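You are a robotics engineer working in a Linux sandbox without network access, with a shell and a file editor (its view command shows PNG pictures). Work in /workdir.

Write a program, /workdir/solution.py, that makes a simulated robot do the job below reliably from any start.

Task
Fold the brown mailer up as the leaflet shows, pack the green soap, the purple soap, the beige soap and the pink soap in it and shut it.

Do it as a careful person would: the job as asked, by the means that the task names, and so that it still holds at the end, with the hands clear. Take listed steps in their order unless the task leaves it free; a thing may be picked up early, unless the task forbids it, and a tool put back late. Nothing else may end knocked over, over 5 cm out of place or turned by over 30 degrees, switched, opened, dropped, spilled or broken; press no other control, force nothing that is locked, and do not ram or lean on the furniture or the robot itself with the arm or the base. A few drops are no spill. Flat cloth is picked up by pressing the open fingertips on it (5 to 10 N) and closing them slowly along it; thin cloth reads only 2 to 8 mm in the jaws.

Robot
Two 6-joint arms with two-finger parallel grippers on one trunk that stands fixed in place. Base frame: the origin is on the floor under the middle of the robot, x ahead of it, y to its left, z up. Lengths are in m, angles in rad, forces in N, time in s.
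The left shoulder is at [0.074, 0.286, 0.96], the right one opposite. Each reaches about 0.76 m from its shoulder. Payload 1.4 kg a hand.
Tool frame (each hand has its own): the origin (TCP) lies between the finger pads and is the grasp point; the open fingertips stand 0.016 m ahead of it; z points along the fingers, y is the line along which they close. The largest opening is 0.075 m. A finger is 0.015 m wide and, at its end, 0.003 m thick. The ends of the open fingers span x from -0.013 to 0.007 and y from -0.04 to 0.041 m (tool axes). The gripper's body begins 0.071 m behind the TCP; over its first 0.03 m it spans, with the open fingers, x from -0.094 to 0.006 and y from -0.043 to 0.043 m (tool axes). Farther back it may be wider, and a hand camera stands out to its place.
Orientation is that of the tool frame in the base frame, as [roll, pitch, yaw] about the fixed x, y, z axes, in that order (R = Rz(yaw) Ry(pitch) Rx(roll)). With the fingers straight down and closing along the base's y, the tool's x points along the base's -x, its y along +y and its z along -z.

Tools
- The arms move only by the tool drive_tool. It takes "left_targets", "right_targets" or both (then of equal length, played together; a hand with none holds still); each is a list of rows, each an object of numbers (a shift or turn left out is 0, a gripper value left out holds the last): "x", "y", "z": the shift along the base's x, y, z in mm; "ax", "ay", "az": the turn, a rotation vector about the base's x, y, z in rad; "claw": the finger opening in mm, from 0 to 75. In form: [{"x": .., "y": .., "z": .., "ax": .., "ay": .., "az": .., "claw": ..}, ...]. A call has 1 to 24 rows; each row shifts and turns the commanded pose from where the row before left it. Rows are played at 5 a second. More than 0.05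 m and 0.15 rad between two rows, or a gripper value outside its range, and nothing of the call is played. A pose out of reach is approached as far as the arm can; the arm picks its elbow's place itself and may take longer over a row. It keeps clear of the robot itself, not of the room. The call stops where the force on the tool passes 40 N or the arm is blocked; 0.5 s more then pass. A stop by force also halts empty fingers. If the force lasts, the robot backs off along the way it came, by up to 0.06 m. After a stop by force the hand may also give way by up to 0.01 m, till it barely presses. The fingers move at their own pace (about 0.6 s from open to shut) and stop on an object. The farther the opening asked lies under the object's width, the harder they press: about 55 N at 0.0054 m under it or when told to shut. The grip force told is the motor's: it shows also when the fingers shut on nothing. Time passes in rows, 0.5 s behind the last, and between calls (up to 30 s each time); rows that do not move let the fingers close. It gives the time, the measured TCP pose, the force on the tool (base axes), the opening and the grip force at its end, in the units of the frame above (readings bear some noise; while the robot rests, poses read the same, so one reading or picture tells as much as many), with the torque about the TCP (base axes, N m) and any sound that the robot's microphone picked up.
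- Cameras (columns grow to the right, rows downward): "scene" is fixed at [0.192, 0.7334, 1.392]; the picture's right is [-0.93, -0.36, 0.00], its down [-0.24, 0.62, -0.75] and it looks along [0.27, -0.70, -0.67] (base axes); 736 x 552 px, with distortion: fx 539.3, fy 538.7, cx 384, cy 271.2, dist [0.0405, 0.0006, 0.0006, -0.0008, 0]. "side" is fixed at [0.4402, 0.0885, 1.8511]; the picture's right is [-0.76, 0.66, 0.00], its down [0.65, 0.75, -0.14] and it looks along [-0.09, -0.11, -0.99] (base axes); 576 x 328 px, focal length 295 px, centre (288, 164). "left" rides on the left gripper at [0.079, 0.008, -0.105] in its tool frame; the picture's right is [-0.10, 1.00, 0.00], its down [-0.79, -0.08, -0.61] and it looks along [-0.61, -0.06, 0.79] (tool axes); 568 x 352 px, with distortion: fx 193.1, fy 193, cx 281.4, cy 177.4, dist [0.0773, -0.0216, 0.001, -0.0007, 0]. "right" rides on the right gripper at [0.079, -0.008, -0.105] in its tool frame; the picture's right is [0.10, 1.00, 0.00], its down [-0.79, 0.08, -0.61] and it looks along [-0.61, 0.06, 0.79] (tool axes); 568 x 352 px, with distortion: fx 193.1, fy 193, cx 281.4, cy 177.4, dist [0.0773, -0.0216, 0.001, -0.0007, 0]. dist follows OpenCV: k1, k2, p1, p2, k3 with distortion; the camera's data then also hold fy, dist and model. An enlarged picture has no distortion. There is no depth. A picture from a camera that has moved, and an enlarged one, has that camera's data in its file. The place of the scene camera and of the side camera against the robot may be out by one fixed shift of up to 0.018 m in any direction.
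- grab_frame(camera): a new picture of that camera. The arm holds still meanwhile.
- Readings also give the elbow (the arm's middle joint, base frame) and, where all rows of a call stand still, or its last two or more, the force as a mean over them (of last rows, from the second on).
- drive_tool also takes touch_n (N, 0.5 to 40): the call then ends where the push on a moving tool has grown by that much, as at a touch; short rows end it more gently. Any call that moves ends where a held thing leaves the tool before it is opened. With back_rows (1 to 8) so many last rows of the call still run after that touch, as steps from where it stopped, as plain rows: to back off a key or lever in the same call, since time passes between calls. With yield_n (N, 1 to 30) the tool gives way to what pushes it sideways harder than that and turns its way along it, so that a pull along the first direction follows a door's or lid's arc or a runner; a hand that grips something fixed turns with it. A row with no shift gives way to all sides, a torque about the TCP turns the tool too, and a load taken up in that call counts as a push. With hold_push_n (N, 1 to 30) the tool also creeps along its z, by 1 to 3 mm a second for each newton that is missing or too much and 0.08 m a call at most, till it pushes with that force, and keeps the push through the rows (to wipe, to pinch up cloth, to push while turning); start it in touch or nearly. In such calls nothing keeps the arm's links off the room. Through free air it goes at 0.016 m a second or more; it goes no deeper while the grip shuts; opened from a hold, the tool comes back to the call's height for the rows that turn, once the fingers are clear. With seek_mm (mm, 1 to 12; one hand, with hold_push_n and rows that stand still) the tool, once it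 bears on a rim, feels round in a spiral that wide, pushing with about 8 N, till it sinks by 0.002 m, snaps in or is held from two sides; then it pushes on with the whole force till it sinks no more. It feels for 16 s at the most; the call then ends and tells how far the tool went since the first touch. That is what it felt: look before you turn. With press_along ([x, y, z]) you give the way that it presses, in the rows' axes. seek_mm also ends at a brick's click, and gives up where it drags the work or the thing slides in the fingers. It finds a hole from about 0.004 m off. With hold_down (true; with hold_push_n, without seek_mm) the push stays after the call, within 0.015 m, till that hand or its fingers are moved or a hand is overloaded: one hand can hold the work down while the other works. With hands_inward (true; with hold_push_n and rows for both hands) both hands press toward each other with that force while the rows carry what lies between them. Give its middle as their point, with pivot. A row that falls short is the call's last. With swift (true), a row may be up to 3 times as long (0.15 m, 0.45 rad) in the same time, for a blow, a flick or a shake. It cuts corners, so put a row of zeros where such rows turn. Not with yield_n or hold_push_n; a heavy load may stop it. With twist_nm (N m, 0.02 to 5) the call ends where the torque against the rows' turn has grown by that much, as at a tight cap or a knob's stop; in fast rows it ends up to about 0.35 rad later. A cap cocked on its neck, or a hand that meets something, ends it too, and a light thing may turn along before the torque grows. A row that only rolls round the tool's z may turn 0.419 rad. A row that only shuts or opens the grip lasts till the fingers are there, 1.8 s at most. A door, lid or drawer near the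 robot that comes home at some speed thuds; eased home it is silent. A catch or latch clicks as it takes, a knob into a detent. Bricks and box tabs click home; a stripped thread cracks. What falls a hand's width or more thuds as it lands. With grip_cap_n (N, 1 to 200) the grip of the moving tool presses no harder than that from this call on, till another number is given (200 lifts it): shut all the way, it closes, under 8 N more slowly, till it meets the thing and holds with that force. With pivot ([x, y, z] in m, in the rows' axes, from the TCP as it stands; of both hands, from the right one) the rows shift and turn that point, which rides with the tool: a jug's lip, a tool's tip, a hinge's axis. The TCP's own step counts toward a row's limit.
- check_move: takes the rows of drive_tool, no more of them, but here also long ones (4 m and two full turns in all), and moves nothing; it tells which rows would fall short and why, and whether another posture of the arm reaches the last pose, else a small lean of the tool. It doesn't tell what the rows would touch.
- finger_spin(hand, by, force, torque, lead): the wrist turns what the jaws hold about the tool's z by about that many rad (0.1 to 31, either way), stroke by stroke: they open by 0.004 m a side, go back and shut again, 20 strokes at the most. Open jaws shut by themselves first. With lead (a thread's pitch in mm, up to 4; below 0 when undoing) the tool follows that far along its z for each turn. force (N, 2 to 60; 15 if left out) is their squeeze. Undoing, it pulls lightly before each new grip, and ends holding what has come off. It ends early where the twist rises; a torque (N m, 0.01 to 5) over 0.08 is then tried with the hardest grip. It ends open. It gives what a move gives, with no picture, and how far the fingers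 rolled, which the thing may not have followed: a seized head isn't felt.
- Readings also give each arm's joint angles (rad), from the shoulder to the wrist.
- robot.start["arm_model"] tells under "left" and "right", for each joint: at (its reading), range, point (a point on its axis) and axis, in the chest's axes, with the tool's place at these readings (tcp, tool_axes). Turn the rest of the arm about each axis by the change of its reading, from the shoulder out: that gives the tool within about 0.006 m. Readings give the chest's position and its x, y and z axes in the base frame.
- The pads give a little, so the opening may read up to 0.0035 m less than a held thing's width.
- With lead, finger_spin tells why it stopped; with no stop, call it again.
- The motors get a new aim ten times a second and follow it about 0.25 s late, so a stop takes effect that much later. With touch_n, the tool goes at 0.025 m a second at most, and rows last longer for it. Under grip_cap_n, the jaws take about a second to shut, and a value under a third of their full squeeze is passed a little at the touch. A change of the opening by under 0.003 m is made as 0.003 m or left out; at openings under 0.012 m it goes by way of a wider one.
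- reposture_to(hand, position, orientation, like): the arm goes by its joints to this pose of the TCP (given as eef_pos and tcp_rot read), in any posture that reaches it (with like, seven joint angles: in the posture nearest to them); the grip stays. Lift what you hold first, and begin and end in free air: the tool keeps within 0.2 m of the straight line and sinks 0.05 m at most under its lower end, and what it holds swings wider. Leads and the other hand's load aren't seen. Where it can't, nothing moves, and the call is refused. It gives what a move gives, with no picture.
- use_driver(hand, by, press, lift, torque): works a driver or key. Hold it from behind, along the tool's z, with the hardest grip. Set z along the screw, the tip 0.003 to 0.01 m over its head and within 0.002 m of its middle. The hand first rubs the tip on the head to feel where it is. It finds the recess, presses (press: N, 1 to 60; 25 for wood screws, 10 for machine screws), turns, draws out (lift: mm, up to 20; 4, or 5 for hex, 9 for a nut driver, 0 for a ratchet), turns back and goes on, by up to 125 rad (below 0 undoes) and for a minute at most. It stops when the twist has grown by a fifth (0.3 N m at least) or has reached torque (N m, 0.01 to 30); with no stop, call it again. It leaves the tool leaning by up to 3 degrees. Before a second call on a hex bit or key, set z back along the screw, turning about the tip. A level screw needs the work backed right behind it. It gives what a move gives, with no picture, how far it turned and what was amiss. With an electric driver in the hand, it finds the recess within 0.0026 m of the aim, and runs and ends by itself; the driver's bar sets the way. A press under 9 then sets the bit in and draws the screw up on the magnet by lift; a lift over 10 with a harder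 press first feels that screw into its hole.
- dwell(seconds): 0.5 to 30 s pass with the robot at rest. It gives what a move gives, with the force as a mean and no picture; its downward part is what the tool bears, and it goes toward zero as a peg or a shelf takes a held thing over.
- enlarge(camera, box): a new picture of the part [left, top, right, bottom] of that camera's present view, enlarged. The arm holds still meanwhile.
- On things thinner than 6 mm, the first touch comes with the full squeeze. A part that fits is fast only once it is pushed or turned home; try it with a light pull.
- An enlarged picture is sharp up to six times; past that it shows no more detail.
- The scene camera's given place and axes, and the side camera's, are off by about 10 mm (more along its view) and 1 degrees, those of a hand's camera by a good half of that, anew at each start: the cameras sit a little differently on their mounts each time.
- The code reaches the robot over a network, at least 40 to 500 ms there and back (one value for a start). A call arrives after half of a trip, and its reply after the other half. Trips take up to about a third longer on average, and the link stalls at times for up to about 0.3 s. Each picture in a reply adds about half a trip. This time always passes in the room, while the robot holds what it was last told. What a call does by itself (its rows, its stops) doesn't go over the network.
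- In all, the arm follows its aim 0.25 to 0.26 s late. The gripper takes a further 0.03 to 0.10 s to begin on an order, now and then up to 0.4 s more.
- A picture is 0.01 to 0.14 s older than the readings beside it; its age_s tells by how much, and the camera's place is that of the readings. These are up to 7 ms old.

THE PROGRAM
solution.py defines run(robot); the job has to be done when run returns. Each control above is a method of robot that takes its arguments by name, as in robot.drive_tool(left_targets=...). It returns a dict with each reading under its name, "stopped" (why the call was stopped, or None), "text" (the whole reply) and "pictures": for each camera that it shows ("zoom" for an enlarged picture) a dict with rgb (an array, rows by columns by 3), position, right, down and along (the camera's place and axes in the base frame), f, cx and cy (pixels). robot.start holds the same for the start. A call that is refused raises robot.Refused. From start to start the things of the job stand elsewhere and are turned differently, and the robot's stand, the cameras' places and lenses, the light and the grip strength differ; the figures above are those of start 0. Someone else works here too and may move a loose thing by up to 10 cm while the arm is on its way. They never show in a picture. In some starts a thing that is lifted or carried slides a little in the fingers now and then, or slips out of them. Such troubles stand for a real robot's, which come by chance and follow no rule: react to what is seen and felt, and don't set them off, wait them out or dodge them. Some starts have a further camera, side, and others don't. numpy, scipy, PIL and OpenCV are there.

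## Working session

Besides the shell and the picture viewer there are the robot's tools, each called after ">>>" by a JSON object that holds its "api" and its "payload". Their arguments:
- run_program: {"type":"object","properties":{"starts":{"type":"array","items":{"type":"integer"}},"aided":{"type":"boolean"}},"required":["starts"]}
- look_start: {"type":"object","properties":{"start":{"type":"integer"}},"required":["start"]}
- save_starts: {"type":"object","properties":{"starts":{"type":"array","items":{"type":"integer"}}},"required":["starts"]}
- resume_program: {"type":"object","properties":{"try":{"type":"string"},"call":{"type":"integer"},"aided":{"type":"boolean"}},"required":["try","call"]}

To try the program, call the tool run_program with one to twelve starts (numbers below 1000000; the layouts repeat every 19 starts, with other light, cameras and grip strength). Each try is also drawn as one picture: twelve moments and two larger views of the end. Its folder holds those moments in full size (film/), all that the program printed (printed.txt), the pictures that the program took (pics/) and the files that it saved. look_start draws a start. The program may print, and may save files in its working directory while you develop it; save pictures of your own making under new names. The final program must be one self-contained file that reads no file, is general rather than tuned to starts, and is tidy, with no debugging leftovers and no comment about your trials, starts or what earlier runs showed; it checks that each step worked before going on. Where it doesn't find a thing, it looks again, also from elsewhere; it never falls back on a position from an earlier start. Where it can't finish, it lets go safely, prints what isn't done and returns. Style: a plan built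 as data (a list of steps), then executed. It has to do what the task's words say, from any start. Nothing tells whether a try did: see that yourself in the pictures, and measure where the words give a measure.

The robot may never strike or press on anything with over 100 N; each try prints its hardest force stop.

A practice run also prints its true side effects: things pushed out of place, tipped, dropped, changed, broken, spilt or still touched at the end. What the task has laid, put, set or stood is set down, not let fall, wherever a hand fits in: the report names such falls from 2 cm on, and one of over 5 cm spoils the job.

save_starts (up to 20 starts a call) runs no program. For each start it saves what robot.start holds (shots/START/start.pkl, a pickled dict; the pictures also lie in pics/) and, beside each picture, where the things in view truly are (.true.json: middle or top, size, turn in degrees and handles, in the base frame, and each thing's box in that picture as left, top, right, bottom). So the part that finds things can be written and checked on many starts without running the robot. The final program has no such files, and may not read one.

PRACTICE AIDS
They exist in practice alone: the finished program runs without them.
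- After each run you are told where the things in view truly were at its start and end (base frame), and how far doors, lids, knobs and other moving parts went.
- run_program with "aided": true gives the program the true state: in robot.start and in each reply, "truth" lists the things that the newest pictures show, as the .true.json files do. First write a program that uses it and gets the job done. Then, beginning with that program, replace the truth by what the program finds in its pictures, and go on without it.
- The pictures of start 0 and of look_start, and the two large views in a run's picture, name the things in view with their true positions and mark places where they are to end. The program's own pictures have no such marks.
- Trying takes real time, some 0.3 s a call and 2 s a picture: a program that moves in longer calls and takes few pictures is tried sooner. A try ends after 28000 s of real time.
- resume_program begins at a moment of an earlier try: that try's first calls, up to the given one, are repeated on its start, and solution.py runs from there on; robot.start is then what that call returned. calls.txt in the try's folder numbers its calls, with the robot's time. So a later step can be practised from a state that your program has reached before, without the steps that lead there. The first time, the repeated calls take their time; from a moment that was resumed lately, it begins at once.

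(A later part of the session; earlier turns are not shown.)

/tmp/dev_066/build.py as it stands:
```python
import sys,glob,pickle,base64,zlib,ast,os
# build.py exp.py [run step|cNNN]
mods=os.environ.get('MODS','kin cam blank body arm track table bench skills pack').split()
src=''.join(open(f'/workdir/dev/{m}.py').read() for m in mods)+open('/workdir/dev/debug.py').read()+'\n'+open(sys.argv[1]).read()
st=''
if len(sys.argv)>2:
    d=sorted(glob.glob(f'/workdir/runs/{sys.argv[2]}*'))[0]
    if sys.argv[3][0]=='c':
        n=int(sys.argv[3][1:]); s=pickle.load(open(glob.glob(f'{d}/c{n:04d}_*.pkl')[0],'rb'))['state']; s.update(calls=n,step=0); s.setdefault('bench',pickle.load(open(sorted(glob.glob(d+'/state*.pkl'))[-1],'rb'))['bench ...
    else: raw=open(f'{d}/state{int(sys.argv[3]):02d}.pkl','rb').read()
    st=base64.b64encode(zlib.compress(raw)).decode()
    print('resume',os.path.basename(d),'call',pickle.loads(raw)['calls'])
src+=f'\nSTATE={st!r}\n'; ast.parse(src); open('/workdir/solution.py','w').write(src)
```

```bash
cd /workdir && cat dev/arm.py dev/bench.py dev/plan.py
```

```text
# ---------------------------------------------------------------- soft joints

STIFFNESS = np.array([80, 80, 80, 10, 10, 10.0])
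FRICTION_LAG = np.array([7, 19, 18, 21, 15, 14]) * 1e-3
FLEX = np.array([0.2, 0.6, 0.6, 4.6, 2.7, 0.8]) * 1e-3
PLAY = np.array([3.1, 1.6, 1.1, 0.8, 1.5, 0.7]) * 1e-3
STAND, ZEROS, LEFTOVER, ERRORS = slice(0, 5), slice(5, 11), slice(11, 17), 17
ERROR_MEAN = np.r_[0, 0, 0, 0, -20, 0, 3, 5, -5, -4, -4, np.zeros(6)] * 1e-3
ERROR_SPREAD = np.r_[8, 4, 4, 5, 8, 8, 12, 10, 50, 20, 40, 0.8, 0.8, 0.8, 5, 5, 5] * 1e-3
TOOL_SHIFT = frame(p=(-0.5 * MM, 0, -1.4 * MM))
MOST_LEAD = 20 * MM
ROW = ("x", "y", "z", "ax", "ay", "az", "claw")
MOUNTS = {"left": frame(rot([-0.495, -0.548, 1.601]), (0.079, 0.008, -0.1045)),
          "right": frame(rot([-0.533, -0.485, 1.415]), (0.079, -0.008, -0.1045))}


class Arm:
    """One arm: what it reads, what it was told, and where its hand truly is by the errors found so far."""

    def __init__(self, hand, reply):
        self.hand, self.errors, self.mount, self.card_tint = hand, ERROR_MEAN.copy(), MOUNTS[hand], None
        self.read(reply)
        self.told_mount = inv(self.reading) @ View(reply["pictures"][hand]).pose
        self.order, self.way, self.force = self.q, np.zeros(6), np.zeros(3)
        self.lag = {1: FRICTION_LAG.copy(), -1: FRICTION_LAG.copy()}
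        self.claw, self.aim = self.opening, self.pose()
        self.lead = None        # while it is at work on something: how far it has to aim beyond where it is to be
        self.anchor = None      # while it holds the mailer: where its fingertips were at first
        self.load = None

    @property
    def holds(self):
        return self.anchor is not None

    def read(self, reply):
        self.opening = reply[self.hand + "_gripper_width"]
        self.reads(frame(Rot.from_euler("xyz", reply[self.hand + "_tcp_rot"]).as_matrix(), reply[self.hand + "_eef_pos"]))

    def reads(self, pose):
        self.reading, self.q = pose, joints(self.hand, pose)

    def stand(self, errors):
        return shifted(about(SHOULDER[self.hand], [*errors[3:5], 0], 1), errors[:3])

    def placed(self, q, errors=None):
        """True hand poses for joint readings, without the give under load."""
        errors = self.errors if errors is None else errors
        return self.stand(errors) @ chain(self.hand, q + errors[ZEROS])[0] @ nudge(TOOL_SHIFT, errors[LEFTOVER])

    def solve(self, poses):
        nominal = inv(self.stand(self.errors)) @ poses @ inv(nudge(TOOL_SHIFT, self.errors[LEFTOVER]))
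        return joints(self.hand, nominal) - self.errors[ZEROS]

    def give(self, q, order):
        load = weight(self.hand, q) - (order - q) * STIFFNESS
        return FLEX * load + PLAY * np.tanh(load / (STIFFNESS * 0.003))

    def pose(self):
        return self.placed(self.q + self.give(self.q, self.order))

    def lags(self, way):
        return np.where(way > 0, self.lag[1], self.lag[-1]) * way

    def spring(self, q, force):
        return torques(self.hand, q, force) / STIFFNESS

    def strained(self, q, press):
        """The order that makes the hand bear down so hard at these joint angles."""
        return q + self.spring(q, -press * EZ)

    def orders(self, poses, forces):
        """Joint orders that lead through the poses with these pushes, ahead of the joints' friction."""
        held, out = self.q, []
        for goal, force in zip(self.solve(np.array(poses)), forces):
            spring = self.spring(goal, force)
            goal = goal - self.give(goal, goal + spring + self.lags(self.way))
            self.way = np.where(np.abs(goal - held) > 0.002, np.sign(goal - held), self.way)
            held = np.where((goal - held) * self.way > 0, goal, held)
            out.append(goal + spring + self.lags(self.way))
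        self.aim, self.force = poses[-1], forces[-1]
        return out

    def correction(self):
        """An order that takes the hand the rest of the way to its aim."""
        goal = self.solve(self.aim) - self.give(self.q, self.order)
        short, spring = goal - self.q, self.spring(self.q, self.force)
        spent = self.order - self.q - spring
        moving = np.abs(short) > 0.0012 * np.array([1, 1, 1, 1.5, 2, 4])
        self.way = np.where(moving, np.sign(short), self.way)
        lag = np.where(spent * self.way > 0.7 * FRICTION_LAG, spent, self.lags(self.way))
        return np.where(moving, goal + lag, self.q + 0.7 * spent) + spring

    def learn_lags(self, before):
        """Take the friction of the joints that have just moved through free air from how far they trail."""
        trail = np.clip((self.order - self.q) * self.way, 0.3 * FRICTION_LAG, 2.5 * FRICTION_LAG)
        for way, lag in self.lag.items():
            lag += np.where((self.way == way) & ((self.q - before) * way > 0.03), 0.5 * (trail - lag), 0)

    def miss(self):
        return apply(self.pose(), TIP) - apply(self.aim, TIP)

    def gave(self):
        """How far a holding hand has been pushed aside."""
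        return (apply(self.reading, TIP) - self.anchor) * [1, 1, 0] if self.holds else np.zeros(3)

    def effort(self):
        """The push at the fingertips that the motors' effort stands for, friction included."""
        lever = self.spring(self.q, np.eye(3)).T
        return np.linalg.lstsq(lever / FRICTION_LAG[:, None], (self.order - self.q) / FRICTION_LAG, rcond=None)[0]


def rows_for(arm, orders, claws):
    """The rows that take the arm through these orders, and the order toward which each one leads."""
    poses = chain(arm.hand, np.array([arm.order, *orders]))[0]
    steps = np.hstack([np.diff(poses[:, :3, 3], axis=0) / MM, rotvec(poses[1:, :3, :3] @ inv(poses[:-1])[:, :3, :3])])
    parts = 1 + np.maximum(norm(steps[:, :3]) / 49, norm(steps[:, 3:]) / 0.148).astype(int)
    toward = np.repeat(np.arange(len(orders)), parts)
    table = np.column_stack([steps / parts[:, None], np.divide(claws, MM)])
    return [dict(zip(ROW, row)) for row in table[toward].tolist()], toward


class Driver:
    """Moves the arms through the robot's tools."""

    def __init__(self, robot):
        self.robot, self.heard = robot, []
        self.arms = {hand: Arm(hand, robot.start) for hand in HANDS}

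    def other(self, arm):
        return self.arms[OTHER[arm.hand]]

    def shoot(self, arm):
        view = View(self.call("grab_frame", camera=arm.hand)["pictures"][arm.hand])
        arm.reads(view.pose @ inv(arm.told_mount))
        return view

    def call(self, tool, **arguments):
        reply = getattr(self.robot, tool)(**arguments)
        self.heard += str(reply.get("heard", "")).replace(",", " ").split()
        for arm in self.arms.values():
            if arm.hand + "_eef_pos" in reply:
                arm.read(reply)
        return reply

    def restart(self, stopped=None):
        """Make the arms' orders known again, where they stand; the hand that holds the mailer takes up its push again."""
        for arm in self.arms.values():
            here, order = arm.reading, arm.order
            self.call("reposture_to", hand=arm.hand, position=here[:3, 3].tolist(),
                      orientation=Rot.from_matrix(here[:3, :3]).as_euler("xyz").tolist())
            arm.order = joints(arm.hand, here)
            if arm.holds and arm is not stopped:
                self.call("drive_tool", **{arm.hand + "_targets": rows_for(arm, [order], [arm.claw])[0]})
                arm.order = order

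    def play(self, arm, orders, claws, patience=2, **options):
        """Play a list of joint orders, each with its opening. Work on the card goes on after a harmless stop."""
        claws = np.clip(np.broadcast_to(claws, len(orders)), 0, 0.075)
        rows, toward = rows_for(arm, orders, claws)
        arm.order, arm.claw = orders[-1], claws[-1]
        for i in range(0, len(rows), 24):
            reply = self.call("drive_tool", **{arm.hand + "_targets": rows[i:i + 24]}, **options)
            stop = reply["stopped"]
            if stop or "out of reach" in reply["text"]:
                self.restart(arm)
                if not patience or stop and (arm.lead is None or arm.load or "force" in stop):
                    arm.aim, arm.force = arm.pose(), np.zeros(3)
                    raise Trouble(stop or "the arm fell short")
                left = toward[i + int(row[1]) - 1:] if (row := re.search(r"row (\d+)", stop or "")) else toward[i + 24:]
                if len(left):
                    self.play(arm, orders[left[0]:], claws[left[0]:], patience - 1, **options)
                return

    def move(self, arm, poses, force=(0, 0, 0), pace=0.012, settle=0, within=MM, claws=None, **options):
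        """Lead the hand through the poses, pace m a row, with its push and opening at the end or at each pose."""
        poses = [arm.aim] + list(np.reshape(poses, (-1, 4, 4)))
        forces = np.vstack([arm.force, np.broadcast_to(force, (len(poses) - 1, 3))])
        claws = np.r_[arm.claw, np.broadcast_to(arm.claw if claws is None else claws, len(poses) - 1)]
        rows = [max(norm(b[:3, 3] - a[:3, 3]) / pace, norm(rotvec(b[:3, :3] @ a[:3, :3].T)) / min(8 * pace, 0.13), 1e-3)
                for a, b in zip(poses, poses[1:])]
        clock = np.r_[0, np.cumsum(np.max([rows, norm(np.diff(forces, axis=0)) / 8, np.abs(np.diff(claws)) / pace], 0))]
        at = np.interp(np.r_[np.linspace(0, clock[-1], int(clock[-1]) + 2)[1:], clock[-1]], clock, np.arange(len(poses)))
        legs = np.minimum(at.astype(int), len(poses) - 2)
        forces = forces[legs] + (at - legs)[:, None] * (forces[legs + 1] - forces[legs])
        orders = arm.orders([blend(poses[i], poses[i + 1], t - i) for i, t in zip(legs, at)], forces)
        self.play(arm, orders, np.interp(at, np.arange(len(poses)), claws), **options)
        self.settle(arm, settle, within)

    def settle(self, arm, times, within=MM):
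        for _ in range(times):
            if norm(arm.miss()) > within and norm(arm.effort() - arm.force) < 14:
                self.play(arm, [arm.correction()] * 2, arm.claw)

    def strive(self, arm, poses, force, dip=0, **options):
        """Move against a load. What the hand then misses by is made up for in the next move: sideways, and down by up to dip."""
        poses = shifted(np.reshape(poses, (-1, 4, 4)), self.other(arm).gave())
        self.move(arm, shifted(poses, arm.lead), force, pace=0.008, **options)
        miss = apply(arm.pose(), TIP) - apply(poses[-1], TIP)
        self.note(arm, f'miss{self.tracker.box()[:3, :3].T @ miss / MM} lead{self.tracker.box()[:3, :3].T @ arm.lead / MM}')
        arm.lead = np.clip(arm.lead - 0.6 * miss, (-MOST_LEAD, -MOST_LEAD, -dip), (MOST_LEAD, MOST_LEAD, 0))
        return miss

    def set_claw(self, arm, opening, **options):
        self.play(arm, [arm.order] * 3, opening, **options)


# ---------------------------------------------------------------- choosing hands and postures

TURNS = np.array([rot(EZ * way) @ rot(EY * tilt) @ rot(EZ * roll) @ axes(-EZ, -EX)
                  for tilt in np.arange(0, 73, 12) * DEG
                  for way in np.arange(0, 360 if tilt else 1, 22.5) * DEG
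                  for roll in np.arange(0, 360, 22.5) * DEG])
SIDE_OF = {"left": 1, "right": -1}
PARKED = {hand: frame(axes([0.25, 0.1 * side, -1], -EX), (0.34, 0.47 * side, 0.96)) for hand, side in SIDE_OF.items()}
LINE_OF_SIGHT, WATCH_OPENING = unit([-0.34, 0, 1]), 70 * MM
VIEWPOINTS = np.array([(0.25, 0.55, -0.8), (0.5, 0.4, -0.75), (0, 0.75, -0.65)])
TRUNK_ROOM = 27 * MM
TIP_MIDDLE = np.array([0.5, 0, 16]) * MM
GRIP_LEAVE, GRIP_OPENING, CARD_GRIP, HOLDING_PUSH = 42 * MM, 16 * MM, 200, 12


def finger_corners(depth):
    """Corners of the shut fingers, at their end and depth behind it, from the middle of their end."""
    return np.array([[x, side * (1.65 * MM + 0.176 * d), -d] for d in (0, depth)
                     for x in (5.5 * MM, -5.5 * MM - 0.92 * d) for side in (1, -1)])


def finger_reach(turns, way, depth):
    """How far the last stretch of the shut fingers reaches along the way, beyond the middle of their end."""
    return (np.swapaxes(turns @ finger_corners(depth).T, -1, -2) * way[..., None, :]).sum(-1).max(-1)


def touching(turns, point, way, depth=0):
    """Tool poses whose shut fingers end at the point and reach just as far along the way as it lies."""
    return frame(turns, point - turns @ TIP_MIDDLE - way * finger_reach(turns, way, depth)[..., None])


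def straddling(across, inward, most, step=5):
    """Turns of a hand that closes along across, with its fingers within an angle of inward."""
    return np.array([rot(across * lean) @ axes(inward, np.cross(across, inward) * flip)
                     for lean in np.arange(-most, most + 1, step) * DEG for flip in (1, -1)])


def backed(poses, distance):
    return shifted(poses, -distance * poses[..., :3, 2])


def without(cloud, points, radius=0.02):
    return cloud[cKDTree(np.reshape(points, (-1, 3))).query(cloud)[0] > radius]


class Stroke(NamedTuple):
    """A motion of one hand that can be made with the hand turned in many ways."""

    course: Callable    # turns -> the key poses, from the one that it waits in, and how well each turn suits
    turns: np.ndarray
    scenes: list        # for each key pose, the points of the mailer that are to be kept clear of
    openings: list
    about: object = None
    press: float = 0    # how hard the hand bears down
    alone: int = 0      # how many key poses are passed before the other hand comes
    takes: object = NOTHING     # the middle of the loose thing that it picks up


class Job(NamedTuple):
    """Something to be done by the best of several strokes, while the other hand may have a job that holds the mailer."""

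    strokes: list
    perform: Callable   # takes the choice
    bends: tuple = ()   # the creases that it may change
    hold: object = None


class Choice(NamedTuple):
    score: float
    arm: Arm
    stroke: Stroke
    turn: np.ndarray

    def poses(self):
        return np.array(self.stroke.course(self.turn)[0])

    def cloud(self, first=0):
        arm, poses, openings = self.arm, self.poses()[first:], self.stroke.openings[first:]
        return arm_cloud(arm, np.array([*poses, arm.placed(arm.strained(arm.solve(poses[-1]), self.stroke.press))]), [*openings, openings[-1]])


class Way(NamedTuple):
    score: float
    job: Job
    work: Choice
    hold: Choice


class Bench(Driver):
    """Both arms at the table, with what is known of the things on it."""

    def __init__(self, robot):
        super().__init__(robot)
        self.tracker = Tracker(self.arms)
        self.fixed, self.tray, self.edge = NOTHING, None, None
        self.soaps, self.packed, self.clicks = dict.fromkeys(SOAP_TINTS), set(), dict.fromkeys(SIDES, 0)
        self.squeezed = None    # the side whose rolled wall was last felt between the fingers
        self.swung = set()      # the creases that may have changed since the last survey
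        self.tried = {hand: [] for hand in HANDS}   # the postures in which this step was tried

    @property
    def things(self):
        """Points on all that is on the table besides the mailer and what is in it."""
        loose = [apply(pose, SOAP_SKIN[::3]) for name, pose in self.soaps.items() if pose is not None and name not in self.packed]
        if self.tray is not None and all(pose is None for pose in self.soaps.values()):
            loose = [thinned(MAP[self.tray], 10 * MM) + 0.025 * EZ]
        return np.vstack([self.fixed, *loose])

    def sight(self, arm):
        return Sight(arm, self.shoot(arm), self.other(arm))

    def look(self, arm):
        """Check on the mailer with one camera, shortly before that hand touches it."""
        sight = self.sight(arm)
        before = apply(inv(self.tracker.box()) @ arm.pose(), TIP)
        self.tracker.update([sight])
        if self.tracker.share < 0.35 or norm(apply(inv(self.tracker.box()) @ arm.pose(), TIP) - before) > 0.02:
            raise Trouble("the mailer isn't where it was")
        return sight

    def watching(self, target, way, distance):
        """The stroke that holds the hand's camera where it sees the target along this way."""
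        cloud = self.mailer_cloud()

        def course(turns):
            rays = turns @ LINE_OF_SIGHT
            pose = frame(turns, target - distance * rays - turns @ MOUNTS["left"][:3, 3])
            room = cKDTree(cloud).query(apply(pose, TIP), distance_upper_bound=0.07)[0]
            return [pose] * 2, 12 * (rays @ way - 1) + 2 * (turns[..., 0] @ EZ) - 10 * distance + 2 - 9 * (room < 0.06)
        return Stroke(course, TURNS, [cloud] * 2, [WATCH_OPENING] * 2)

    def watch(self, arms, target, way, distance=0.28):
        """Of these arms, take the one that gets there best to where it sees the target; gives that arm."""
        strokes = [self.watching(target, unit(way), distance + more) for more in (0, 0.06)]
        choices = [self.best(arm, strokes, self.body(self.other(arm)) if self.other(arm).holds else NOTHING) for arm in arms if not arm.load]
        choice = max(filter(None, choices), key=lambda choice: choice.score, default=None)
        if choice and norm(choice.poses()[0][:3, 3] - choice.arm.aim[:3, 3]) > 0.02:
            self.travel(choice.arm, choice.poses()[0], WATCH_OPENING)
        return choice.arm if choice else arms[0]

    def watch_mailer(self, arm, way):
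        cloud = self.mailer_cloud()
        return self.watch([arm], (cloud.min(0) + cloud.max(0)) / 2, way * [1, -SIDE_OF[arm.hand], 1])

    def make_out(self, arms):
        """Look at the mailer with these hands' cameras, from other sides if it isn't made out."""
        for way, least in zip(VIEWPOINTS, (0.84, 0.8, 0.7)):
            for arm in sorted(arms, key=lambda arm: norm(arm.aim[:3, 3] - self.tracker.box()[:3, 3])):
                self.watch_mailer(arm, way)
            if self.tracker.update([self.sight(arm) for arm in arms], sorted(self.swung), least):
                return
            self.swung.update([BASE, *np.nonzero(self.tracker.folds > 10 * DEG)[0]])
            self.tracker.doubt(10 * MM, self.swung, 4 * DEG)
        raise Trouble("the mailer can't be made out")

    def survey(self):
        self.let_go()
        self.make_out(list(self.arms.values()))
        self.swung.clear()

    def mailer_cloud(self, folds=None):
        return BLANK.cloud(self.tracker.frames(folds))

    def swept(self, stroke):
        """Where the mailer's panels go in a stroke."""
        return np.vstack([NOTHING, without(thinned(np.vstack(stroke.scenes), 4 * MM), self.mailer_cloud(), 8 * MM)])

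    def body(self, arm):
        return arm_cloud(arm, np.array([arm.pose(), arm.placed(arm.order)]), arm.opening)

    @staticmethod
    def roomy(arm, stroke, poses, qs, some, clouds, other):
        """Those of some turns in which the stroke stays clear, and how clear. The robot itself goes by where the hands are told to be."""
        room = np.full(len(some), 2.5)
        for k, (opening, cloud) in enumerate(zip(stroke.openings, clouds)):
            if len(some):
                order = arm.strained(qs[k, some], stroke.press * (k > 0))
                room = np.minimum(room, trunk_gap(apply(chain(arm.hand, order)[0], shape(opening).hull)).min(1) / TRUNK_ROOM)
                room = np.minimum(room, clearance(arm, poses[k, some], opening, cloud))
                if stroke.press and k == len(clouds) - 1:
                    room = np.minimum(room, clearance(arm, arm.placed(order), opening, other, floor=0))
                some, room = some[room >= 1], room[room >= 1]
        return some, room

    def best(self, arm, strokes, other=NOTHING):
        """The best way for this arm to make one of the strokes, clear of all things and the other arm's cloud."""
        found = None
        for stroke in strokes:
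            poses, merit = stroke.course(stroke.turns)
            poses = np.array(poses)
            qs = arm.solve(poses)
            free = leeway(qs).min(0)
            score = merit + 2.5 * np.minimum(free, 0.3) - 0.1 * norm(qs[0] - arm.q)
            for q in self.tried[arm.hand]:
                score -= 0.7 * np.exp(-norm(qs[1] - q) ** 2 / 0.1)
            ranked = [i for i in np.argsort(-score) if free[i] > 0.07 and merit[i] > -5]
            things = without(self.things, stroke.takes, 0.036)
            clouds = [np.vstack([scene, things, NOTHING if k < stroke.alone else other]) for k, scene in enumerate(stroke.scenes)]
            for k in range(0, len(ranked), 64):
                some = np.array(ranked[k:k + 64])
                if found and score[some[0]] + 1.5 < found.score:
                    break
                some, room = self.roomy(arm, stroke, poses, qs, some, clouds, other)
                for i, total in zip(some, score[some] + room - 1):
                    if not found or total > found.score:
                        found = Choice(total, arm, stroke, stroke.turns[i])
        return found

    def way_to(self, arm, goal, opening):
        return route(arm, goal, min(opening, arm.claw), np.vstack([self.mailer_cloud(), self.things]), self.body(self.other(arm)))

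    def travel(self, arm, goal, opening):
        """Take the hand to the goal through free air; the other hand makes way if it has to."""
        try:
            way = self.way_to(arm, goal, opening)
        except Trouble:
            if self.other(arm).holds:
                raise
            self.park(self.other(arm))
            way = self.way_to(arm, goal, opening)
        arm.claw, before = min(opening, arm.claw), arm.q
        self.move(arm, way + way[-1:], pace=0.03, claws=[arm.claw] * len(way) + [opening])
        arm.learn_lags(before)

    def park(self, arm):
        self.move(arm, self.way_to(arm, PARKED[arm.hand], arm.claw), pace=0.035)

    def clear_for(self, choice):
        """Take the other hand away, if it is idle and near the stroke."""
        other, busy = self.other(choice.arm), np.vstack([choice.cloud(), self.swept(choice.stroke)])
        if not other.holds and clearance(other, other.pose()[None], other.claw, busy, False)[0] < 0.03:
            self.park(other)

    def arrive(self, choice):
        """Bring the hand to where its stroke begins, by what its camera sees there."""
        arm = choice.arm
        self.travel(arm, choice.poses()[0], choice.stroke.openings[0])
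        self.look(arm)
        self.move(arm, choice.poses()[0], settle=1, within=2 * MM)
        arm.lead = np.zeros(3)

    def let_go(self):
        """Take the hands that are at work away from it, the holding one last."""
        for arm in sorted(self.arms.values(), key=lambda arm: arm.holds):
            if arm.lead is not None:
                self.release(arm)

    def release(self, arm):
        """Stop pushing, open the fingers if they hold card, and draw them back."""
        self.move(arm, arm.pose())
        if arm.opening > arm.claw + 0.5 * MM and not arm.load:
            self.set_claw(arm, arm.opening + GRIP_OPENING)
        self.leave(arm, backed(arm.aim, GRIP_LEAVE))

    def leave(self, arm, poses, **options):
        self.move(arm, poses, **options)
        arm.lead = arm.anchor = None
        self.tracker.doubt(2 * MM)

    def grasp(self, choice):
        """Close the hand on the card; the light mailer falls in with it."""
        arm = choice.arm
        self.arrive(choice)
        self.move(arm, choice.poses()[1], pace=0.008, settle=1)
        self.set_claw(arm, 0, grip_cap_n=CARD_GRIP)
        self.tracker.doubt(2 * MM)
        if not 0.6 * MM < arm.opening < 3.5 * MM:
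            raise Trouble("the fingers missed the card")

    def plan(self, job):
        """The best hand and posture for the job and for its hold, or None."""
        pairs, holds = [], job.hold.strokes if job.hold else []
        for arm in self.arms.values():
            for stroke in job.strokes:
                work = self.best(arm, [stroke])
                hold = work and holds and self.best(self.other(arm), holds, np.vstack([work.cloud(), self.swept(stroke)]))
                if work and holds and not hold:
                    fingers = shape(0).skin[shape(0).skin[:, 2] > -0.04]
                    hold = self.best(self.other(arm), holds, np.vstack([*apply(work.poses(), fingers), self.swept(stroke)]))
                    work = hold and self.best(arm, [stroke], hold.cloud(hold.stroke.alone))
                if work:
                    pairs.append(Way(work.score + (0.5 * hold.score if hold else 0), job, work, hold))
        return max(pairs, key=lambda way: way.score, default=None)

    def do(self, way):
        self.swung.update(way.job.bends)
        for choice in filter(None, (way.work, way.hold)):
            self.tried[choice.arm.hand].append(choice.arm.solve(choice.poses()[1]))
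        if way.hold:
            self.swung.update(way.job.hold.bends)
            self.clear_for(way.hold)
            way.job.hold.perform(way.hold)
            way.hold.arm.anchor = apply(way.hold.arm.reading, TIP)
        self.clear_for(way.work)
        way.job.perform(way.work)


# ---------------------------------------------------------------- the plan

SQUARE, ASKEW = np.array([0.41, 0.05, -90 * DEG]), np.array([0.42, 0.08, -35 * DEG])
PACKING = np.array([0.42, 0.08, -45 * DEG])


class Step(NamedTuple):
    what: str
    done: Callable      # these two take the packer
    act: Callable
    tries: int = 5


def folding(name, least, station, *jobs, tries=5):
    """The step that works a crease till it rests at the angle least."""
    return Step(f"folding the {name}", lambda packer: packer.angle(name) >= least,
                lambda packer: packer.fold(station, *(functools.partial(job, packer, name) for job in jobs)), tries)


def raise_handle(packer):
    """The flat blank can only be dragged; a raised wall or ear lets the hands turn it, too."""
    jobs = [(job, name) for name in RIMS for job in (Packer.front_wall if "wall" in name else Packer.back_ear, Packer.pinch)]
    packer.fold(None, *(functools.partial(job, packer, name) for job, name in jobs))


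def rolling(side):
    return Step(f"rolling the {side} wall in", lambda packer: packer.rolled(side),
                lambda packer: packer.fold(SQUARE, lambda: packer.seat(side) or packer.roll(side)), 7)


def packing(name):
    return Step(f"packing the {name}", lambda packer: name in packer.packed, lambda packer: packer.pack(PACKING, name), 8)


PLAN = [
    Step("finding the mailer", lambda packer: packer.tray is not None, Packer.explore, 2),
    Step("raising a panel to hold the blank by", Packer.handles, raise_handle, 12),
    folding("front wall", 78, SQUARE, Packer.front_wall, Packer.pinch, tries=8),
    folding("right back ear", 66, SQUARE, Packer.back_ear, Packer.pinch, tries=8),
    folding("left back ear", 66, SQUARE, Packer.back_ear, Packer.pinch, tries=8),
    folding("back wall", 38, SQUARE, Packer.back_wall, Packer.held_back_wall),
    folding("right front ear", 62, SQUARE, Packer.front_ear),
    folding("left front ear", 62, SQUARE, Packer.front_ear),
    folding("right outer wall", 35, SQUARE, Packer.outer_wall),
    folding("left outer wall", 35, SQUARE, Packer.outer_wall),
    rolling("right"),
    rolling("left"),
    *map(packing, SOAP_TINTS),
    folding("right wing", 78, SQUARE, Packer.wing),
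    folding("left wing", 78, SQUARE, Packer.wing),
    folding("tuck flap", 50, SQUARE, Packer.flap),
    folding("lid", 38, ASKEW, Packer.lid),
    folding("lid", 85, ASKEW, Packer.tuck),
]


def carry_out(packer, step):
    """Try the step till it is seen to be done; after trouble, let go and look afresh."""
    shaken, packer.tried = False, {hand: [] for hand in HANDS}
    for _ in range(step.tries):
        try:
            if shaken:
                packer.recover()
            shaken = False
            if step.done(packer):
                return True
            step.act(packer)
        except (Trouble, packer.robot.Refused) as trouble:
            print(f"{step.what}: {trouble}")
            shaken = True
    return not shaken and step.done(packer)


def run(robot):
    packer = Packer(robot)
    undone = list(PLAN)
    while undone and carry_out(packer, undone[0]):
        del undone[0]
    packer.retire()
    print("Not done: " + ", ".join(dict.fromkeys(step.what for step in undone)) if undone else "The mailer is packed and shut.")
```

```bash
cd /workdir && cat dev/debug.py dev/build.py dev/fake.py dev/step.sh; cat dev/blank.py
```

```text
# ================================================================ DEV ONLY
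import pickle, base64, zlib, time, traceback, copy, builtins
from PIL import Image
np.set_printoptions(suppress=True, linewidth=200, precision=1)
class DBG: first = 0; fresh = {}; calls = 0; truth = {}; time = 0; folds = {}; place = None; cams = {}; grip = {}; probes = 1; notes = 0; states = 0; brief = ''; step = 0; stop = 99
LOG = open('log.txt', 'w', buffering=1)
def print(*a): builtins.print(*a, file=LOG)
def short(n): return ''.join(w[0] for w in n.split()) + {'wall top': 'T', 'wing': 'g', 'lid': 'id'}.get(n.split(' ', 1)[-1], '')
_call = Driver.call
def call(self, tool, **kw):
    r = _call(self, tool, **kw); DBG.calls += 1; DBG.time = r.get('time', DBG.time)
    for t in r.get('truth') or []:
        DBG.truth[t['name']] = t
    if tool != 'grab_frame': DBG.fresh = {}
    DBG.fresh.update({t['name'][13:].replace('lid wing', 'wing'): t['now'] for t in r.get('truth') or [] if 'now' in t})
    for k, v in r.items():
        if tool != 'check_move' and ((k == 'stopped' and v) or any(w in k for w in ('reach', 'sound', 'hear', 'short', 'micro'))): print(f'   !! c{DBG.calls} {k[:11]}: {str(v)[:110]}')
    DBG.reply = r; DBG.grip.update({h: r[h + '_grasp_force'] for h in HANDS if h + '_grasp_force' in r})
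    if r.get('stopped'): print('   ', [(h[0], apply(a.pose(), TIP) / MM, r[h + '_ft_force']) for h, a in self.arms.items()])
    for h, a in self.arms.items():
        if tool == 'drive_tool' and h + '_targets' in kw and norm(r[h + '_ft_force']) > 30: print(f'   ! c{DBG.calls} {h} ft', r[h + '_ft_force'], 'mine', a.effort())
    return r
Driver.call = call
def snapshot(b):
    t = b.tracker
    return copy.deepcopy(dict(arms={h: dict(a.__dict__, load=a.load and tuple(a.load)) for h, a in b.arms.items()}, tracker={k: v for k, v in t.__dict__.items() if k != 'arms'}))
def restore(b, s):
    for h, a in b.arms.items():
        a.card_tint = a.load = a.lead = a.anchor = None; a.__dict__.update({k: v for k, v in copy.deepcopy(s['arms'][h]).items() if k != 'holds'})
        if a.load: a.load = Load(*a.load)
    b.tracker.locked = np.zeros(17, bool); b.tracker.__dict__.update(copy.deepcopy(s['tracker'])); b.tracker.adopt(b.tracker.state)
_shoot = Bench.shoot
def shoot(self, arm):
    v = _shoot(self, arm); r = DBG.reply
    pickle.dump(dict(pic={k: x for k, x in r['pictures'][arm.hand].items() if k != 'rgb'}, rgb=cv2.imencode('.png', r['pictures'][arm.hand]['rgb'])[1], hand=arm.hand, state=snapshot(self), truth=r.get('truth'), r={k: x for k, x in r.items() if k not in ('pictures', 'truth')}), open(f'c{DBG.calls:04d}_{arm.hand}.pkl', 'wb'))
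    return v
Bench.shoot = shoot
def folds_text(b):
    o = ''
    for i, n in enumerate(BLANK.names):
        a, t = b.tracker.folds[i] / DEG, DBG.fresh.get(n)
        if (abs(a - DBG.folds.get(n, (0, 0))[0]) > 2.5 or (t is not None and abs(t - DBG.folds.get(n, (0, 0))[1]) > 2.5)):
            o += f' {short(n)}={a:.0f}' + (f'({t:.0f})' if t is not None else ''); DBG.folds[n] = (a, t if t is not None else a)
    m = DBG.truth.get('brown mailer')
    p = (round(m['centre'][0] * 1e3), round(m['centre'][1] * 1e3), round(m['centre'][2] * 1e3) - 741, round(m['yaw']), m['tilt']) if m else tuple(np.round(b.tracker.place * [1e3, 1e3, 1 / DEG]).astype(int).tolist())
    if DBG.place is None or np.abs(np.subtract(p, DBG.place)).max() > 2:
        o += ' M' + str(p).replace(' ', ''); DBG.place = p
    return o
_update = Tracker.update
def update(self, sights, creases=None, least=0.7):
    arm = sights[-1].arm
    if creases is not None: pickle.dump(creases, open(f'g{DBG.calls:04d}.pkl', 'wb'))
    p0 = apply(inv(self.box()) @ arm.pose(), TIP); q = _update(self, sights, creases, least); p1 = apply(inv(self.box()) @ arm.pose(), TIP)
    print(f'  c{DBG.calls} ' + ('survey' if creases is not None else f'look {arm.hand[0]}') + f' {self.share:.2f} d{norm(p1 - p0) / MM:.1f}' + folds_text(DBG.bench))
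    return q
Tracker.update = update
def describe(b, c):
    R = b.tracker.box()[:3, :3].T @ c.poses()[0][:3, :3]
    return f'{c.arm.hand[0]} s{c.score:.1f} z{np.round(R[:, 2] * 10).astype(int)} x{np.round(R[:, 0] * 10).astype(int)}'
_do = Bench.do
def do(self, way):
    name = way.job.perform.__qualname__.split('.')[1]; DBG.brief += name[0]
    print(f'  c{DBG.calls} {name} at{np.round(self.tracker.place * [1e3, 1e3, 1 / DEG]).astype(int)}', describe(self, way.work), '| hold ' + describe(self, way.hold) if way.hold else '')
    return _do(self, way)
Bench.do = do
def probe(b, arm, tag=''):
    if DBG.probes: b.shoot(arm)
    T = inv(b.tracker.box()) @ arm.pose()
    print(f'  c{DBG.calls} . {tag} tip{apply(T, TIP) / MM} w{arm.opening / MM:.1f} g{DBG.grip.get(arm.hand, 0):.0f} F{np.round(b.tracker.box()[:3, :3].T @ arm.effort()).astype(int)}' + folds_text(b))
Bench.probe = probe
def note(b, arm, tag):
    if DBG.notes: print(f'  c{DBG.calls} : {tag}')
Bench.note = note
def zoom(b, tag, cam='scene', half=0.16, p=None):
    if cam not in DBG.cams: DBG.cams[cam] = b.call('grab_frame', camera=cam)['pictures'][cam]
    c = DBG.cams[cam]; d = (b.tracker.box()[:3, 3] + [0, 0, 0.05] if p is None else p) - c['position']; z = d @ c['along']
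    u = c['cx'] + c['f'] * d @ c['right'] / z; v = c['cy'] + c['f'] * d @ c['down'] / z; H, W = c['rgb'].shape[:2]; h = half * c['f'] / z; w = h * W / H
    r = b.call('enlarge', camera=cam, box=[int(max(0, u - w)), int(max(0, v - h)), int(min(W, u + w)), int(min(H, v + h))])
    Image.fromarray(r['pictures']['zoom']['rgb']).save(f'z{DBG.calls:04d}_{tag}.png'); print(f'  c{DBG.calls} zoom {tag}' + folds_text(b))
def save_state(b, k):
    s = snapshot(b)
    s['bench'] = {n: v for n, v in b.__dict__.items() if n not in ('robot', 'arms', 'tracker')}
    s['calls'] = DBG.calls; s['step'] = k
    pickle.dump(s, open(f'state{DBG.states:02d}.pkl', 'wb')); DBG.states += 1
def run(robot):
    t0 = time.time(); first = 0
    if STATES:
        def off(st):
            arms = pickle.loads(zlib.decompress(base64.b64decode(st)))['arms']
            return min([norm((a['reading'] @ a['told_mount'])[:3, 3] - robot.start['pictures'][h]['position']) for h, a in arms.items() if h in robot.start.get('pictures', {})] + [norm(a['reading'][:3, 3] - robot.start[h + '_eef_pos']) for h, a in arms.items() if h + '_eef_pos' in robot.start])
        STATE = min(STATES.values(), key=off)
        b = Packer.__new__(Packer); b.robot = robot; b.heard = []; b.arms = {h: Arm.__new__(Arm) for h in HANDS}; b.tracker = Tracker.__new__(Tracker); b.tracker.arms = b.arms
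        b.squeezed = None; b.swung = set(); b.tried = {h: [] for h in HANDS}; b.fixed, b.tray, b.soaps, b.packed, b.clicks, b.edge = NOTHING, None, dict.fromkeys(SOAP_TINTS), set(), dict.fromkeys(SIDES, 0), 0.2
        s = pickle.loads(zlib.decompress(base64.b64decode(STATE))); restore(b, s); b.__dict__.update(s['bench']); first = DBG.first or s['step']; DBG.calls = s['calls']
    else: b = Packer(robot)
    DBG.bench = b; ok = True
    for t in robot.start.get('truth') or []: DBG.truth[t['name']] = t
    try:
        for k, step in list(enumerate(PLAN))[first:DBG.stop]:
            def act(b):
                print(f'== {k} s{DBG.states} c{DBG.calls} t{DBG.time:.0f} real{time.time() - t0:.0f} cpu{time.process_time():.0f}', step.what); save_state(b, k)
                try: step.act(b)
                except Exception: DBG.brief += '!'; raise
            DBG.brief += f' {k}'
            ok = carry_out(b, step._replace(act=act))
            if not ok: break
        print(f'== {k + bool(ok)} s{DBG.states} c{DBG.calls} end'); save_state(b, k + bool(ok))
        if DBG.stop == 99: b.retire()
    except Exception:
        ok = False; print(traceback.format_exc()); DBG.brief += ' CRASH ' + traceback.format_exc().splitlines()[-1][:100]
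    builtins.print('OK' if ok else 'FAIL', f't{DBG.time:.0f} real{time.time() - t0:.0f}', DBG.brief)
import sys,glob,pickle,base64,zlib,ast,os,re
# build.py exp.py [run state]...
mods=os.environ.get('MODS','kin cam blank body arm track table bench skills place pack plan').split()
src=''.join(open(f'/workdir/dev/{m}.py').read() for m in mods)+open('/workdir/dev/debug.py').read()+'\n'+open(sys.argv[1]).read()
st={}
for run,k in zip(sys.argv[2::2],sys.argv[3::2]):
    d='/workdir/runs/'+run.replace('_','_start') if 'start' not in run else '/workdir/runs/'+run
    raw=open(f'{d}/state{int(k):02d}.pkl','rb').read(); call=pickle.loads(raw)['calls']
    t=[float(l.split()[1]) for l in open(d+'/calls.txt') if l.split()[0]==str(call)][0]
    st[t]=base64.b64encode(zlib.compress(raw)).decode()
    print('resume',os.path.basename(d),'call',call,'t',t)
src+=f'\nSTATES={st!r}\n'; ast.parse(src); open('/workdir/solution.py','w').write(src)
# offline dry run: perfect arms, folds follow the first guess
import sys,os,time; sys.path.insert(0,'/workdir/dev'); os.environ.setdefault('MODS','kin cam blank body arm track table bench skills place pack plan')
from lib import *
import copy,json,traceback
np.set_printoptions(precision=1)
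def truth(s):
    t={}
    for f in glob.glob(f'/workdir/shots/{s}/**/*.true.json',recursive=True): t.update({x['name']:x for x in json.load(open(f))['things']})
    return t
class R:
    class Refused(Exception): pass
class Fake(Packer):
    quiet=False; robot=R; log=''
    def play(self,arm,orders,claws,**o):
        arm.order=orders[-1]; arm.claw=float(np.clip(np.ravel(claws)[-1],0,0.075)); arm.opening=max(arm.claw,0.0017)+0.007*(o.get('grip_cap_n')==SOAP_GRIP or bool(arm.load))+0.004*(abs(arm.claw-0.003)<1e-6)
        q=arm.solve(arm.aim); arm.q=q-arm.give(q,arm.order); arm.reading=chain(arm.hand,arm.q)[0]
        self.rows=getattr(self,'rows',0)+len(orders)+5; self.heard=['click']*2
    def call(self,*a,**k): return {}
    def probe(self,*a): pass
    note=probe
    def look(self,arm): return self.sight(arm)
    def sight(self,arm):
        class S: hidden=np.zeros(1)
        return S
    def note_soaps(self,sight,name):
        if self.soaps[name] is None:
            for n in SOAP_TINTS: self.soaps[n]=frame(rot(EZ*self.true[n]['yaw']*DEG),self.true[n]['centre'])
        if np.all(np.abs(apply(inv(self.tracker.box()),self.soaps[name][:3,3])[:2])<(0.055,0.04)): self.packed.add(name)
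    def expect(self,folds,creases,slid=0):
        folds=folds.copy(); wings=[]
        for c in creases:
            if c in [LID] and self.tracker.folds[c]+0.1<folds[c]<80*DEG: folds[c]*=1.15
            if c==BACK and self.tracker.folds[c]+0.1<folds[c]<60*DEG: folds[c]-=5*DEG
        super().expect(folds,creases,slid)
    def do(self,way):
        c=way.work; nm=way.job.perform.__qualname__.split('.')[1]; self.log+=nm[0].upper() if c.arm.hand=='left' else nm[0]
        super().do(way)
        if 'carry' in way.job.perform.__qualname__: self.log+='(%d,%d,%d)'%tuple(np.round(self.tracker.place*[100,100,1/DEG]))
        if self.tracker.folds[FRONT]>70*DEG: self.tracker.folds[FRONT]=max(self.tracker.folds[FRONT],85*DEG)
import lib; lib.fit_soap=lambda sight,name,pose,spread:(pose,1)
def fake(run,step,start=None):
    s=pickle.load(open(sorted(glob.glob(f'/workdir/runs/{run}'+('*' if start is None else f'_start{start}')))[0]+f'/state{step:02d}.pkl','rb'))
    b=Fake.__new__(Fake); b.heard=[]; b.arms={h:Arm.__new__(Arm) for h in HANDS}; b.tracker=Tracker.__new__(Tracker); b.tracker.arms=b.arms
    for h,a in b.arms.items():
        a.load=a.lead=a.anchor=None; a.__dict__.update({k:v for k,v in s['arms'][h].items() if k!='holds'})
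        if a.load: a.load=Load(*a.load)
    b.tracker.locked=np.zeros(17,bool); b.tracker.update=lambda *a: True; b.tracker.__dict__.update(s['tracker']); b.tracker.adopt(b.tracker.state)
    b.squeezed=None; b.swung=set(); b.tried={h:[] for h in HANDS}; b.fixed,b.tray,b.soaps,b.packed,b.clicks,b.edge=NOTHING,None,dict.fromkeys(SOAP_TINTS),set(),dict.fromkeys(SIDES,0),0.2; b.__dict__.update(s['bench'])
    b.true=truth((start if start is not None else 11)%19); return b
def layout(s):
    b=fake('055',6); t=b.true=truth(s); m=t['brown mailer']; b.tracker.locked[:]=False; b.tracker.folds[:]=0; b.tracker.place[:]=*m['centre'][:2],m['yaw']*DEG
    so=[t[n] for n in SOAP_TINTS]; mid=np.mean([s['centre'] for s in so],0); yaw=np.angle(np.mean([np.exp(1j*s['yaw']*DEG) for s in so]))
    b.tray=(np.abs((MAP-mid)@rot(EZ*yaw))[...,:2]<(0.088,0.083)).all(-1); c=b.mailer_cloud(); b.edge=c[:,0].min()
    leaf=pickle.load(open('/workdir/dev/leaflets.pkl','rb'))[s]
    b.fixed=np.vstack([leaf,rim_of(b.tray)+0.008*EZ])
    for h,a in b.arms.items(): a.aim=frame(axes(-EZ,-EX),(0.4,0.2*SIDE_OF[h],1.0)); b.play(a,[a.solve(a.aim)],0.07)
    return b
def once(act):
    def f(b):
        if b.stuck: raise Trouble('again')
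        try: act(b)
        except OutOfReach: b.stuck=1; raise
    return f
Fake.stuck=0
def dry(b,first=1,last=99):
    import io,contextlib
    for k,step in list(enumerate(PLAN))[first:last]:
        b.log=''; t0=time.time(); o=io.StringIO()
        with contextlib.redirect_stdout(o): ok=carry_out(b,step._replace(act=once(step.act)))
        tr=set(l.split(': ')[-1] for l in o.getvalue().splitlines() if 'slid' not in l)
        print(f'{k}'+b.log+(f' ({time.time()-t0:.0f}s)' if time.time()-t0>20 else '')+(f' !{tr}' if tr else ''),end=' ',flush=True)
        if not ok: print('FAILED',step.what,b.tracker.place*[100,100,1/DEG]); return False
    print('ok'); return True
def why(b,strokes,other=None):
    for st in strokes:
        poses,merit=st.course(st.turns); poses=np.array(poses); ok=np.nonzero(merit>-5)[0]
        if len(ok)>600: ok=ok[np.argsort(-merit[ok])[:600]]
        poses=poses[:,ok]; o=f'{getattr(st.about,"point",getattr(st.about,"tips",np.zeros(3)))[:2]/MM} n{len(ok)}'
        for arm in b.arms.values():
            free=leeway(arm.solve(poses)).min(0)>0.07
            tr=np.min([trunk_gap(apply(chain(arm.hand,arm.strained(arm.solve(p),st.press*(k>0)))[0],shape(o).hull)).min(1) for k,(p,o) in enumerate(zip(poses,st.openings))],0)>TRUNK_ROOM
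            cl=np.array([clearance(arm,at,op,np.vstack([sc,b.things]+([] if other is None else [other]))) for at,op,sc in zip(poses,st.openings,st.scenes)])
            m=free&tr
            o+=f' | {arm.hand[0]} reach{free.sum()} +trunk{m.sum()} clear{(cl.min(0)>=1).sum()} best{cl.min(0).max():.1f} both{(m&(cl.min(0)>=1)).sum()}'+(f' {cl[:,m][:,cl[:,m].min(0).argmax()]}' if m.any() else '')
        print(o)
#!/bin/bash
# step.sh run_start step [notes]
f=/workdir/runs/${1%_*}_start${1#*_}/log.txt
awk -v k=$2 '/^==/{p=($2==k)} p' $f | { [ -n "$3" ] && cat || grep -v " : "; } | sed 's/  */ /g; s/\[ /[/g; s/ real[0-9]* cpu[0-9]*.*//' | cut -c1-190



# ---------------------------------------------------------------- the mailer

HALF_CARD = 1 * MM
SIDES = {"right": 1, "left": -1}
ENDS = {"back": 1, "front": -1}
SLOT = [(79.1, 17.8), (83.3, 17.8), (83.3, 41.5), (79.1, 41.5)]


def mirrored(half):
    """A panel's outline from its half at x > 0."""
    return half + [(-x, y) for x, y in half[::-1]]


def cut_panels():
    """The flat blank in mm, x to its right, y to its lid: name -> (parent, crease point, outward way, outline).
    The base has a crease against the table, about which it rises when the lid outweighs it."""
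    arc = np.linspace(0, np.pi / 2, 6)
    notch = [(11 * np.cos(a), -108.3 + 11 * np.sin(a)) for a in arc[:-1]]
    corner = [(49.8 + 23 * np.cos(a), 241.6 + 23 * np.sin(a)) for a in arc]
    panels = {
        "base": (None, (0, 56.2), (0, -1), mirrored([(87.1, -56.2), (87.1, 56.2)])),
        "front wall": ("base", (0, -56.2), (0, -1), mirrored([(84, -56.2), (84, -108.3)] + notch)),
        "back wall": ("base", (0, 56.2), (0, 1), mirrored([(84, 56.2), (84, 108.3)])),
        "lid": ("back wall", (0, 108.3), (0, 1), mirrored([(76.8, 108.3), (76.8, 217.6)])),
        "tuck flap": ("lid", (0, 217.6), (0, 1), mirrored([(72.8, 217.6)] + corner)),
    }
    ear = [(84, 58.8), (132, 58.8), (136, 62.8), (136, 90.8), (112, 104.8), (84, 106.3)]
    wing = [(76.8, 110.8), (84, 112.3), (91, 115.7), (98, 122.1), (105.8, 131.5), (113.7, 144.4), (120.7, 157.3),
            (120.7, 196.8), (76.8, 212.1)]
    inner = [(145.5, 53.6), (195.3, 50.5), (195.3, 40.5), (197.7, 38.5), (197.7, 21), (195.3, 19)]
    for side, s in SIDES.items():
        def add(name, parent, half, both=False, end=1):
            points = half + [(x, -y) for x, y in half[::-1]] if both else half
            panels[f"{side} {name}"] = (parent, (s * half[0][0], 0), (s, 0), [(s * x, end * y) for x, y in points])
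        for end, e in ENDS.items():
            add(f"{end} ear", f"{end} wall", ear, end=e)
        add("outer wall", "base", [(87.1, 57), (139.5, 57)], True)
        add("wall top", f"{side} outer wall", [(139.5, 54), (145.5, 53.6)], True)
        add("inner wall", f"{side} wall top", inner, True)
        add("wing", "lid", wing)
    return panels


class Blank:
    """The blank's shape: its panels and creases, with points on the panels' rims and faces."""

    def __init__(self):
        panels = cut_panels()
        self.names = list(panels)
        self.index = {name: i for i, name in enumerate(self.names)}
        self.parent = [self.index.get(p[0], -2) for p in panels.values()]
        self.crease = np.array([[*p[1], 0] for p in panels.values()]) * MM
        self.outward = np.array([[*p[2], 0] for p in panels.values()], float)
        self.axis = np.cross(self.outward, EZ)
        self.carries = np.eye(len(panels), dtype=bool)
        for i, parent in list(enumerate(self.parent))[1:]:
            self.carries[:, i] |= self.carries[:, parent]
        self.outline = [np.array([[x, y, 0] for x, y in p[3]]) * MM for p in panels.values()]
        slots = [np.array([[s * x, e * y, 0] for x, y in SLOT]) * MM for s in (1, -1) for e in (1, -1)]
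        self.map = np.full((1200, 1200), -1, np.int16)
        rim = []
        for i, outline in list(enumerate(self.outline)) + [(-1, slot) for slot in slots]:
            cv2.fillPoly(self.map, [np.round((outline[:, :2] * 2000 + 600) * 16).astype(np.int32)], i, shift=4)
            after = np.roll(outline, -1, 0)
            turn = np.sign(np.cross(outline, after)[:, 2].sum() * (i + 0.5))
            for a, b in zip(outline, after):
                count = int(norm(b - a) / (4 * MM) + 0.3)
                rim += [(a + (k + 0.5) / count * (b - a), np.cross(unit(b - a), EZ) * turn, max(i, 0)) for k in range(count)]
        self.points, self.normals, self.owner = map(np.array, zip(*rim))
        self.beyond = self.panel_at(self.points + self.normals * 0.9 * MM)
        self.at_root = self.beyond == np.take(self.parent, self.owner)
        self.hinged = np.bincount(self.owner, self.at_root) * 4 * MM
        rims = [np.vstack([np.linspace(a, b, 1 + int(norm(b - a) / 0.02), endpoint=False) for a, b in zip(outline, np.roll(outline, -1, 0))])
                for outline in self.outline]
        self.rim, self.rim_ends = np.vstack(rims), np.cumsum([len(rim) for rim in rims])[:-1]
        self.rim_owner = np.repeat(np.arange(len(rims)), [len(rim) for rim in rims])
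        grid = np.stack(np.meshgrid(np.arange(-200, 201, 8), np.arange(-108, 270, 8), [0]), -1).reshape(-1, 3) * MM
        self.face = grid[self.panel_at(grid) >= 0]
        self.skin = np.vstack([self.points, self.face])
        self.skin_owner = np.r_[self.owner, self.panel_at(self.face)]

    def panel_at(self, flat):
        cell = np.clip(np.round(flat[..., :2] * 2000 + 600), 0, 1199).astype(int)
        return self.map[cell[..., 1], cell[..., 0]]

    def frames(self, pose, angles):
        """For each panel, the motion from the flat drawing to its place."""
        R = rot(self.axis * angles[:, None])
        out = frame(R, self.crease - turned(R, self.crease))
        out[0] = pose @ out[0]
        for i in range(1, len(out)):
            out[i] = out[self.parent[i]] @ out[i]
        return out

    def hinges(self, frames):
        """A point on each crease, and each crease's direction."""
        return turned(frames[:, :3, :3], self.crease) + frames[:, :3, 3], turned(frames[:, :3, :3], self.axis)

    def cloud(self, frames):
        T = frames[self.skin_owner]
        return turned(T[:, :3, :3], self.skin) + T[:, :3, 3]


BLANK = Blank()
BASE, FRONT, BACK, LID, FLAP = range(5)
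LEAST_TILT = 10 * DEG
```

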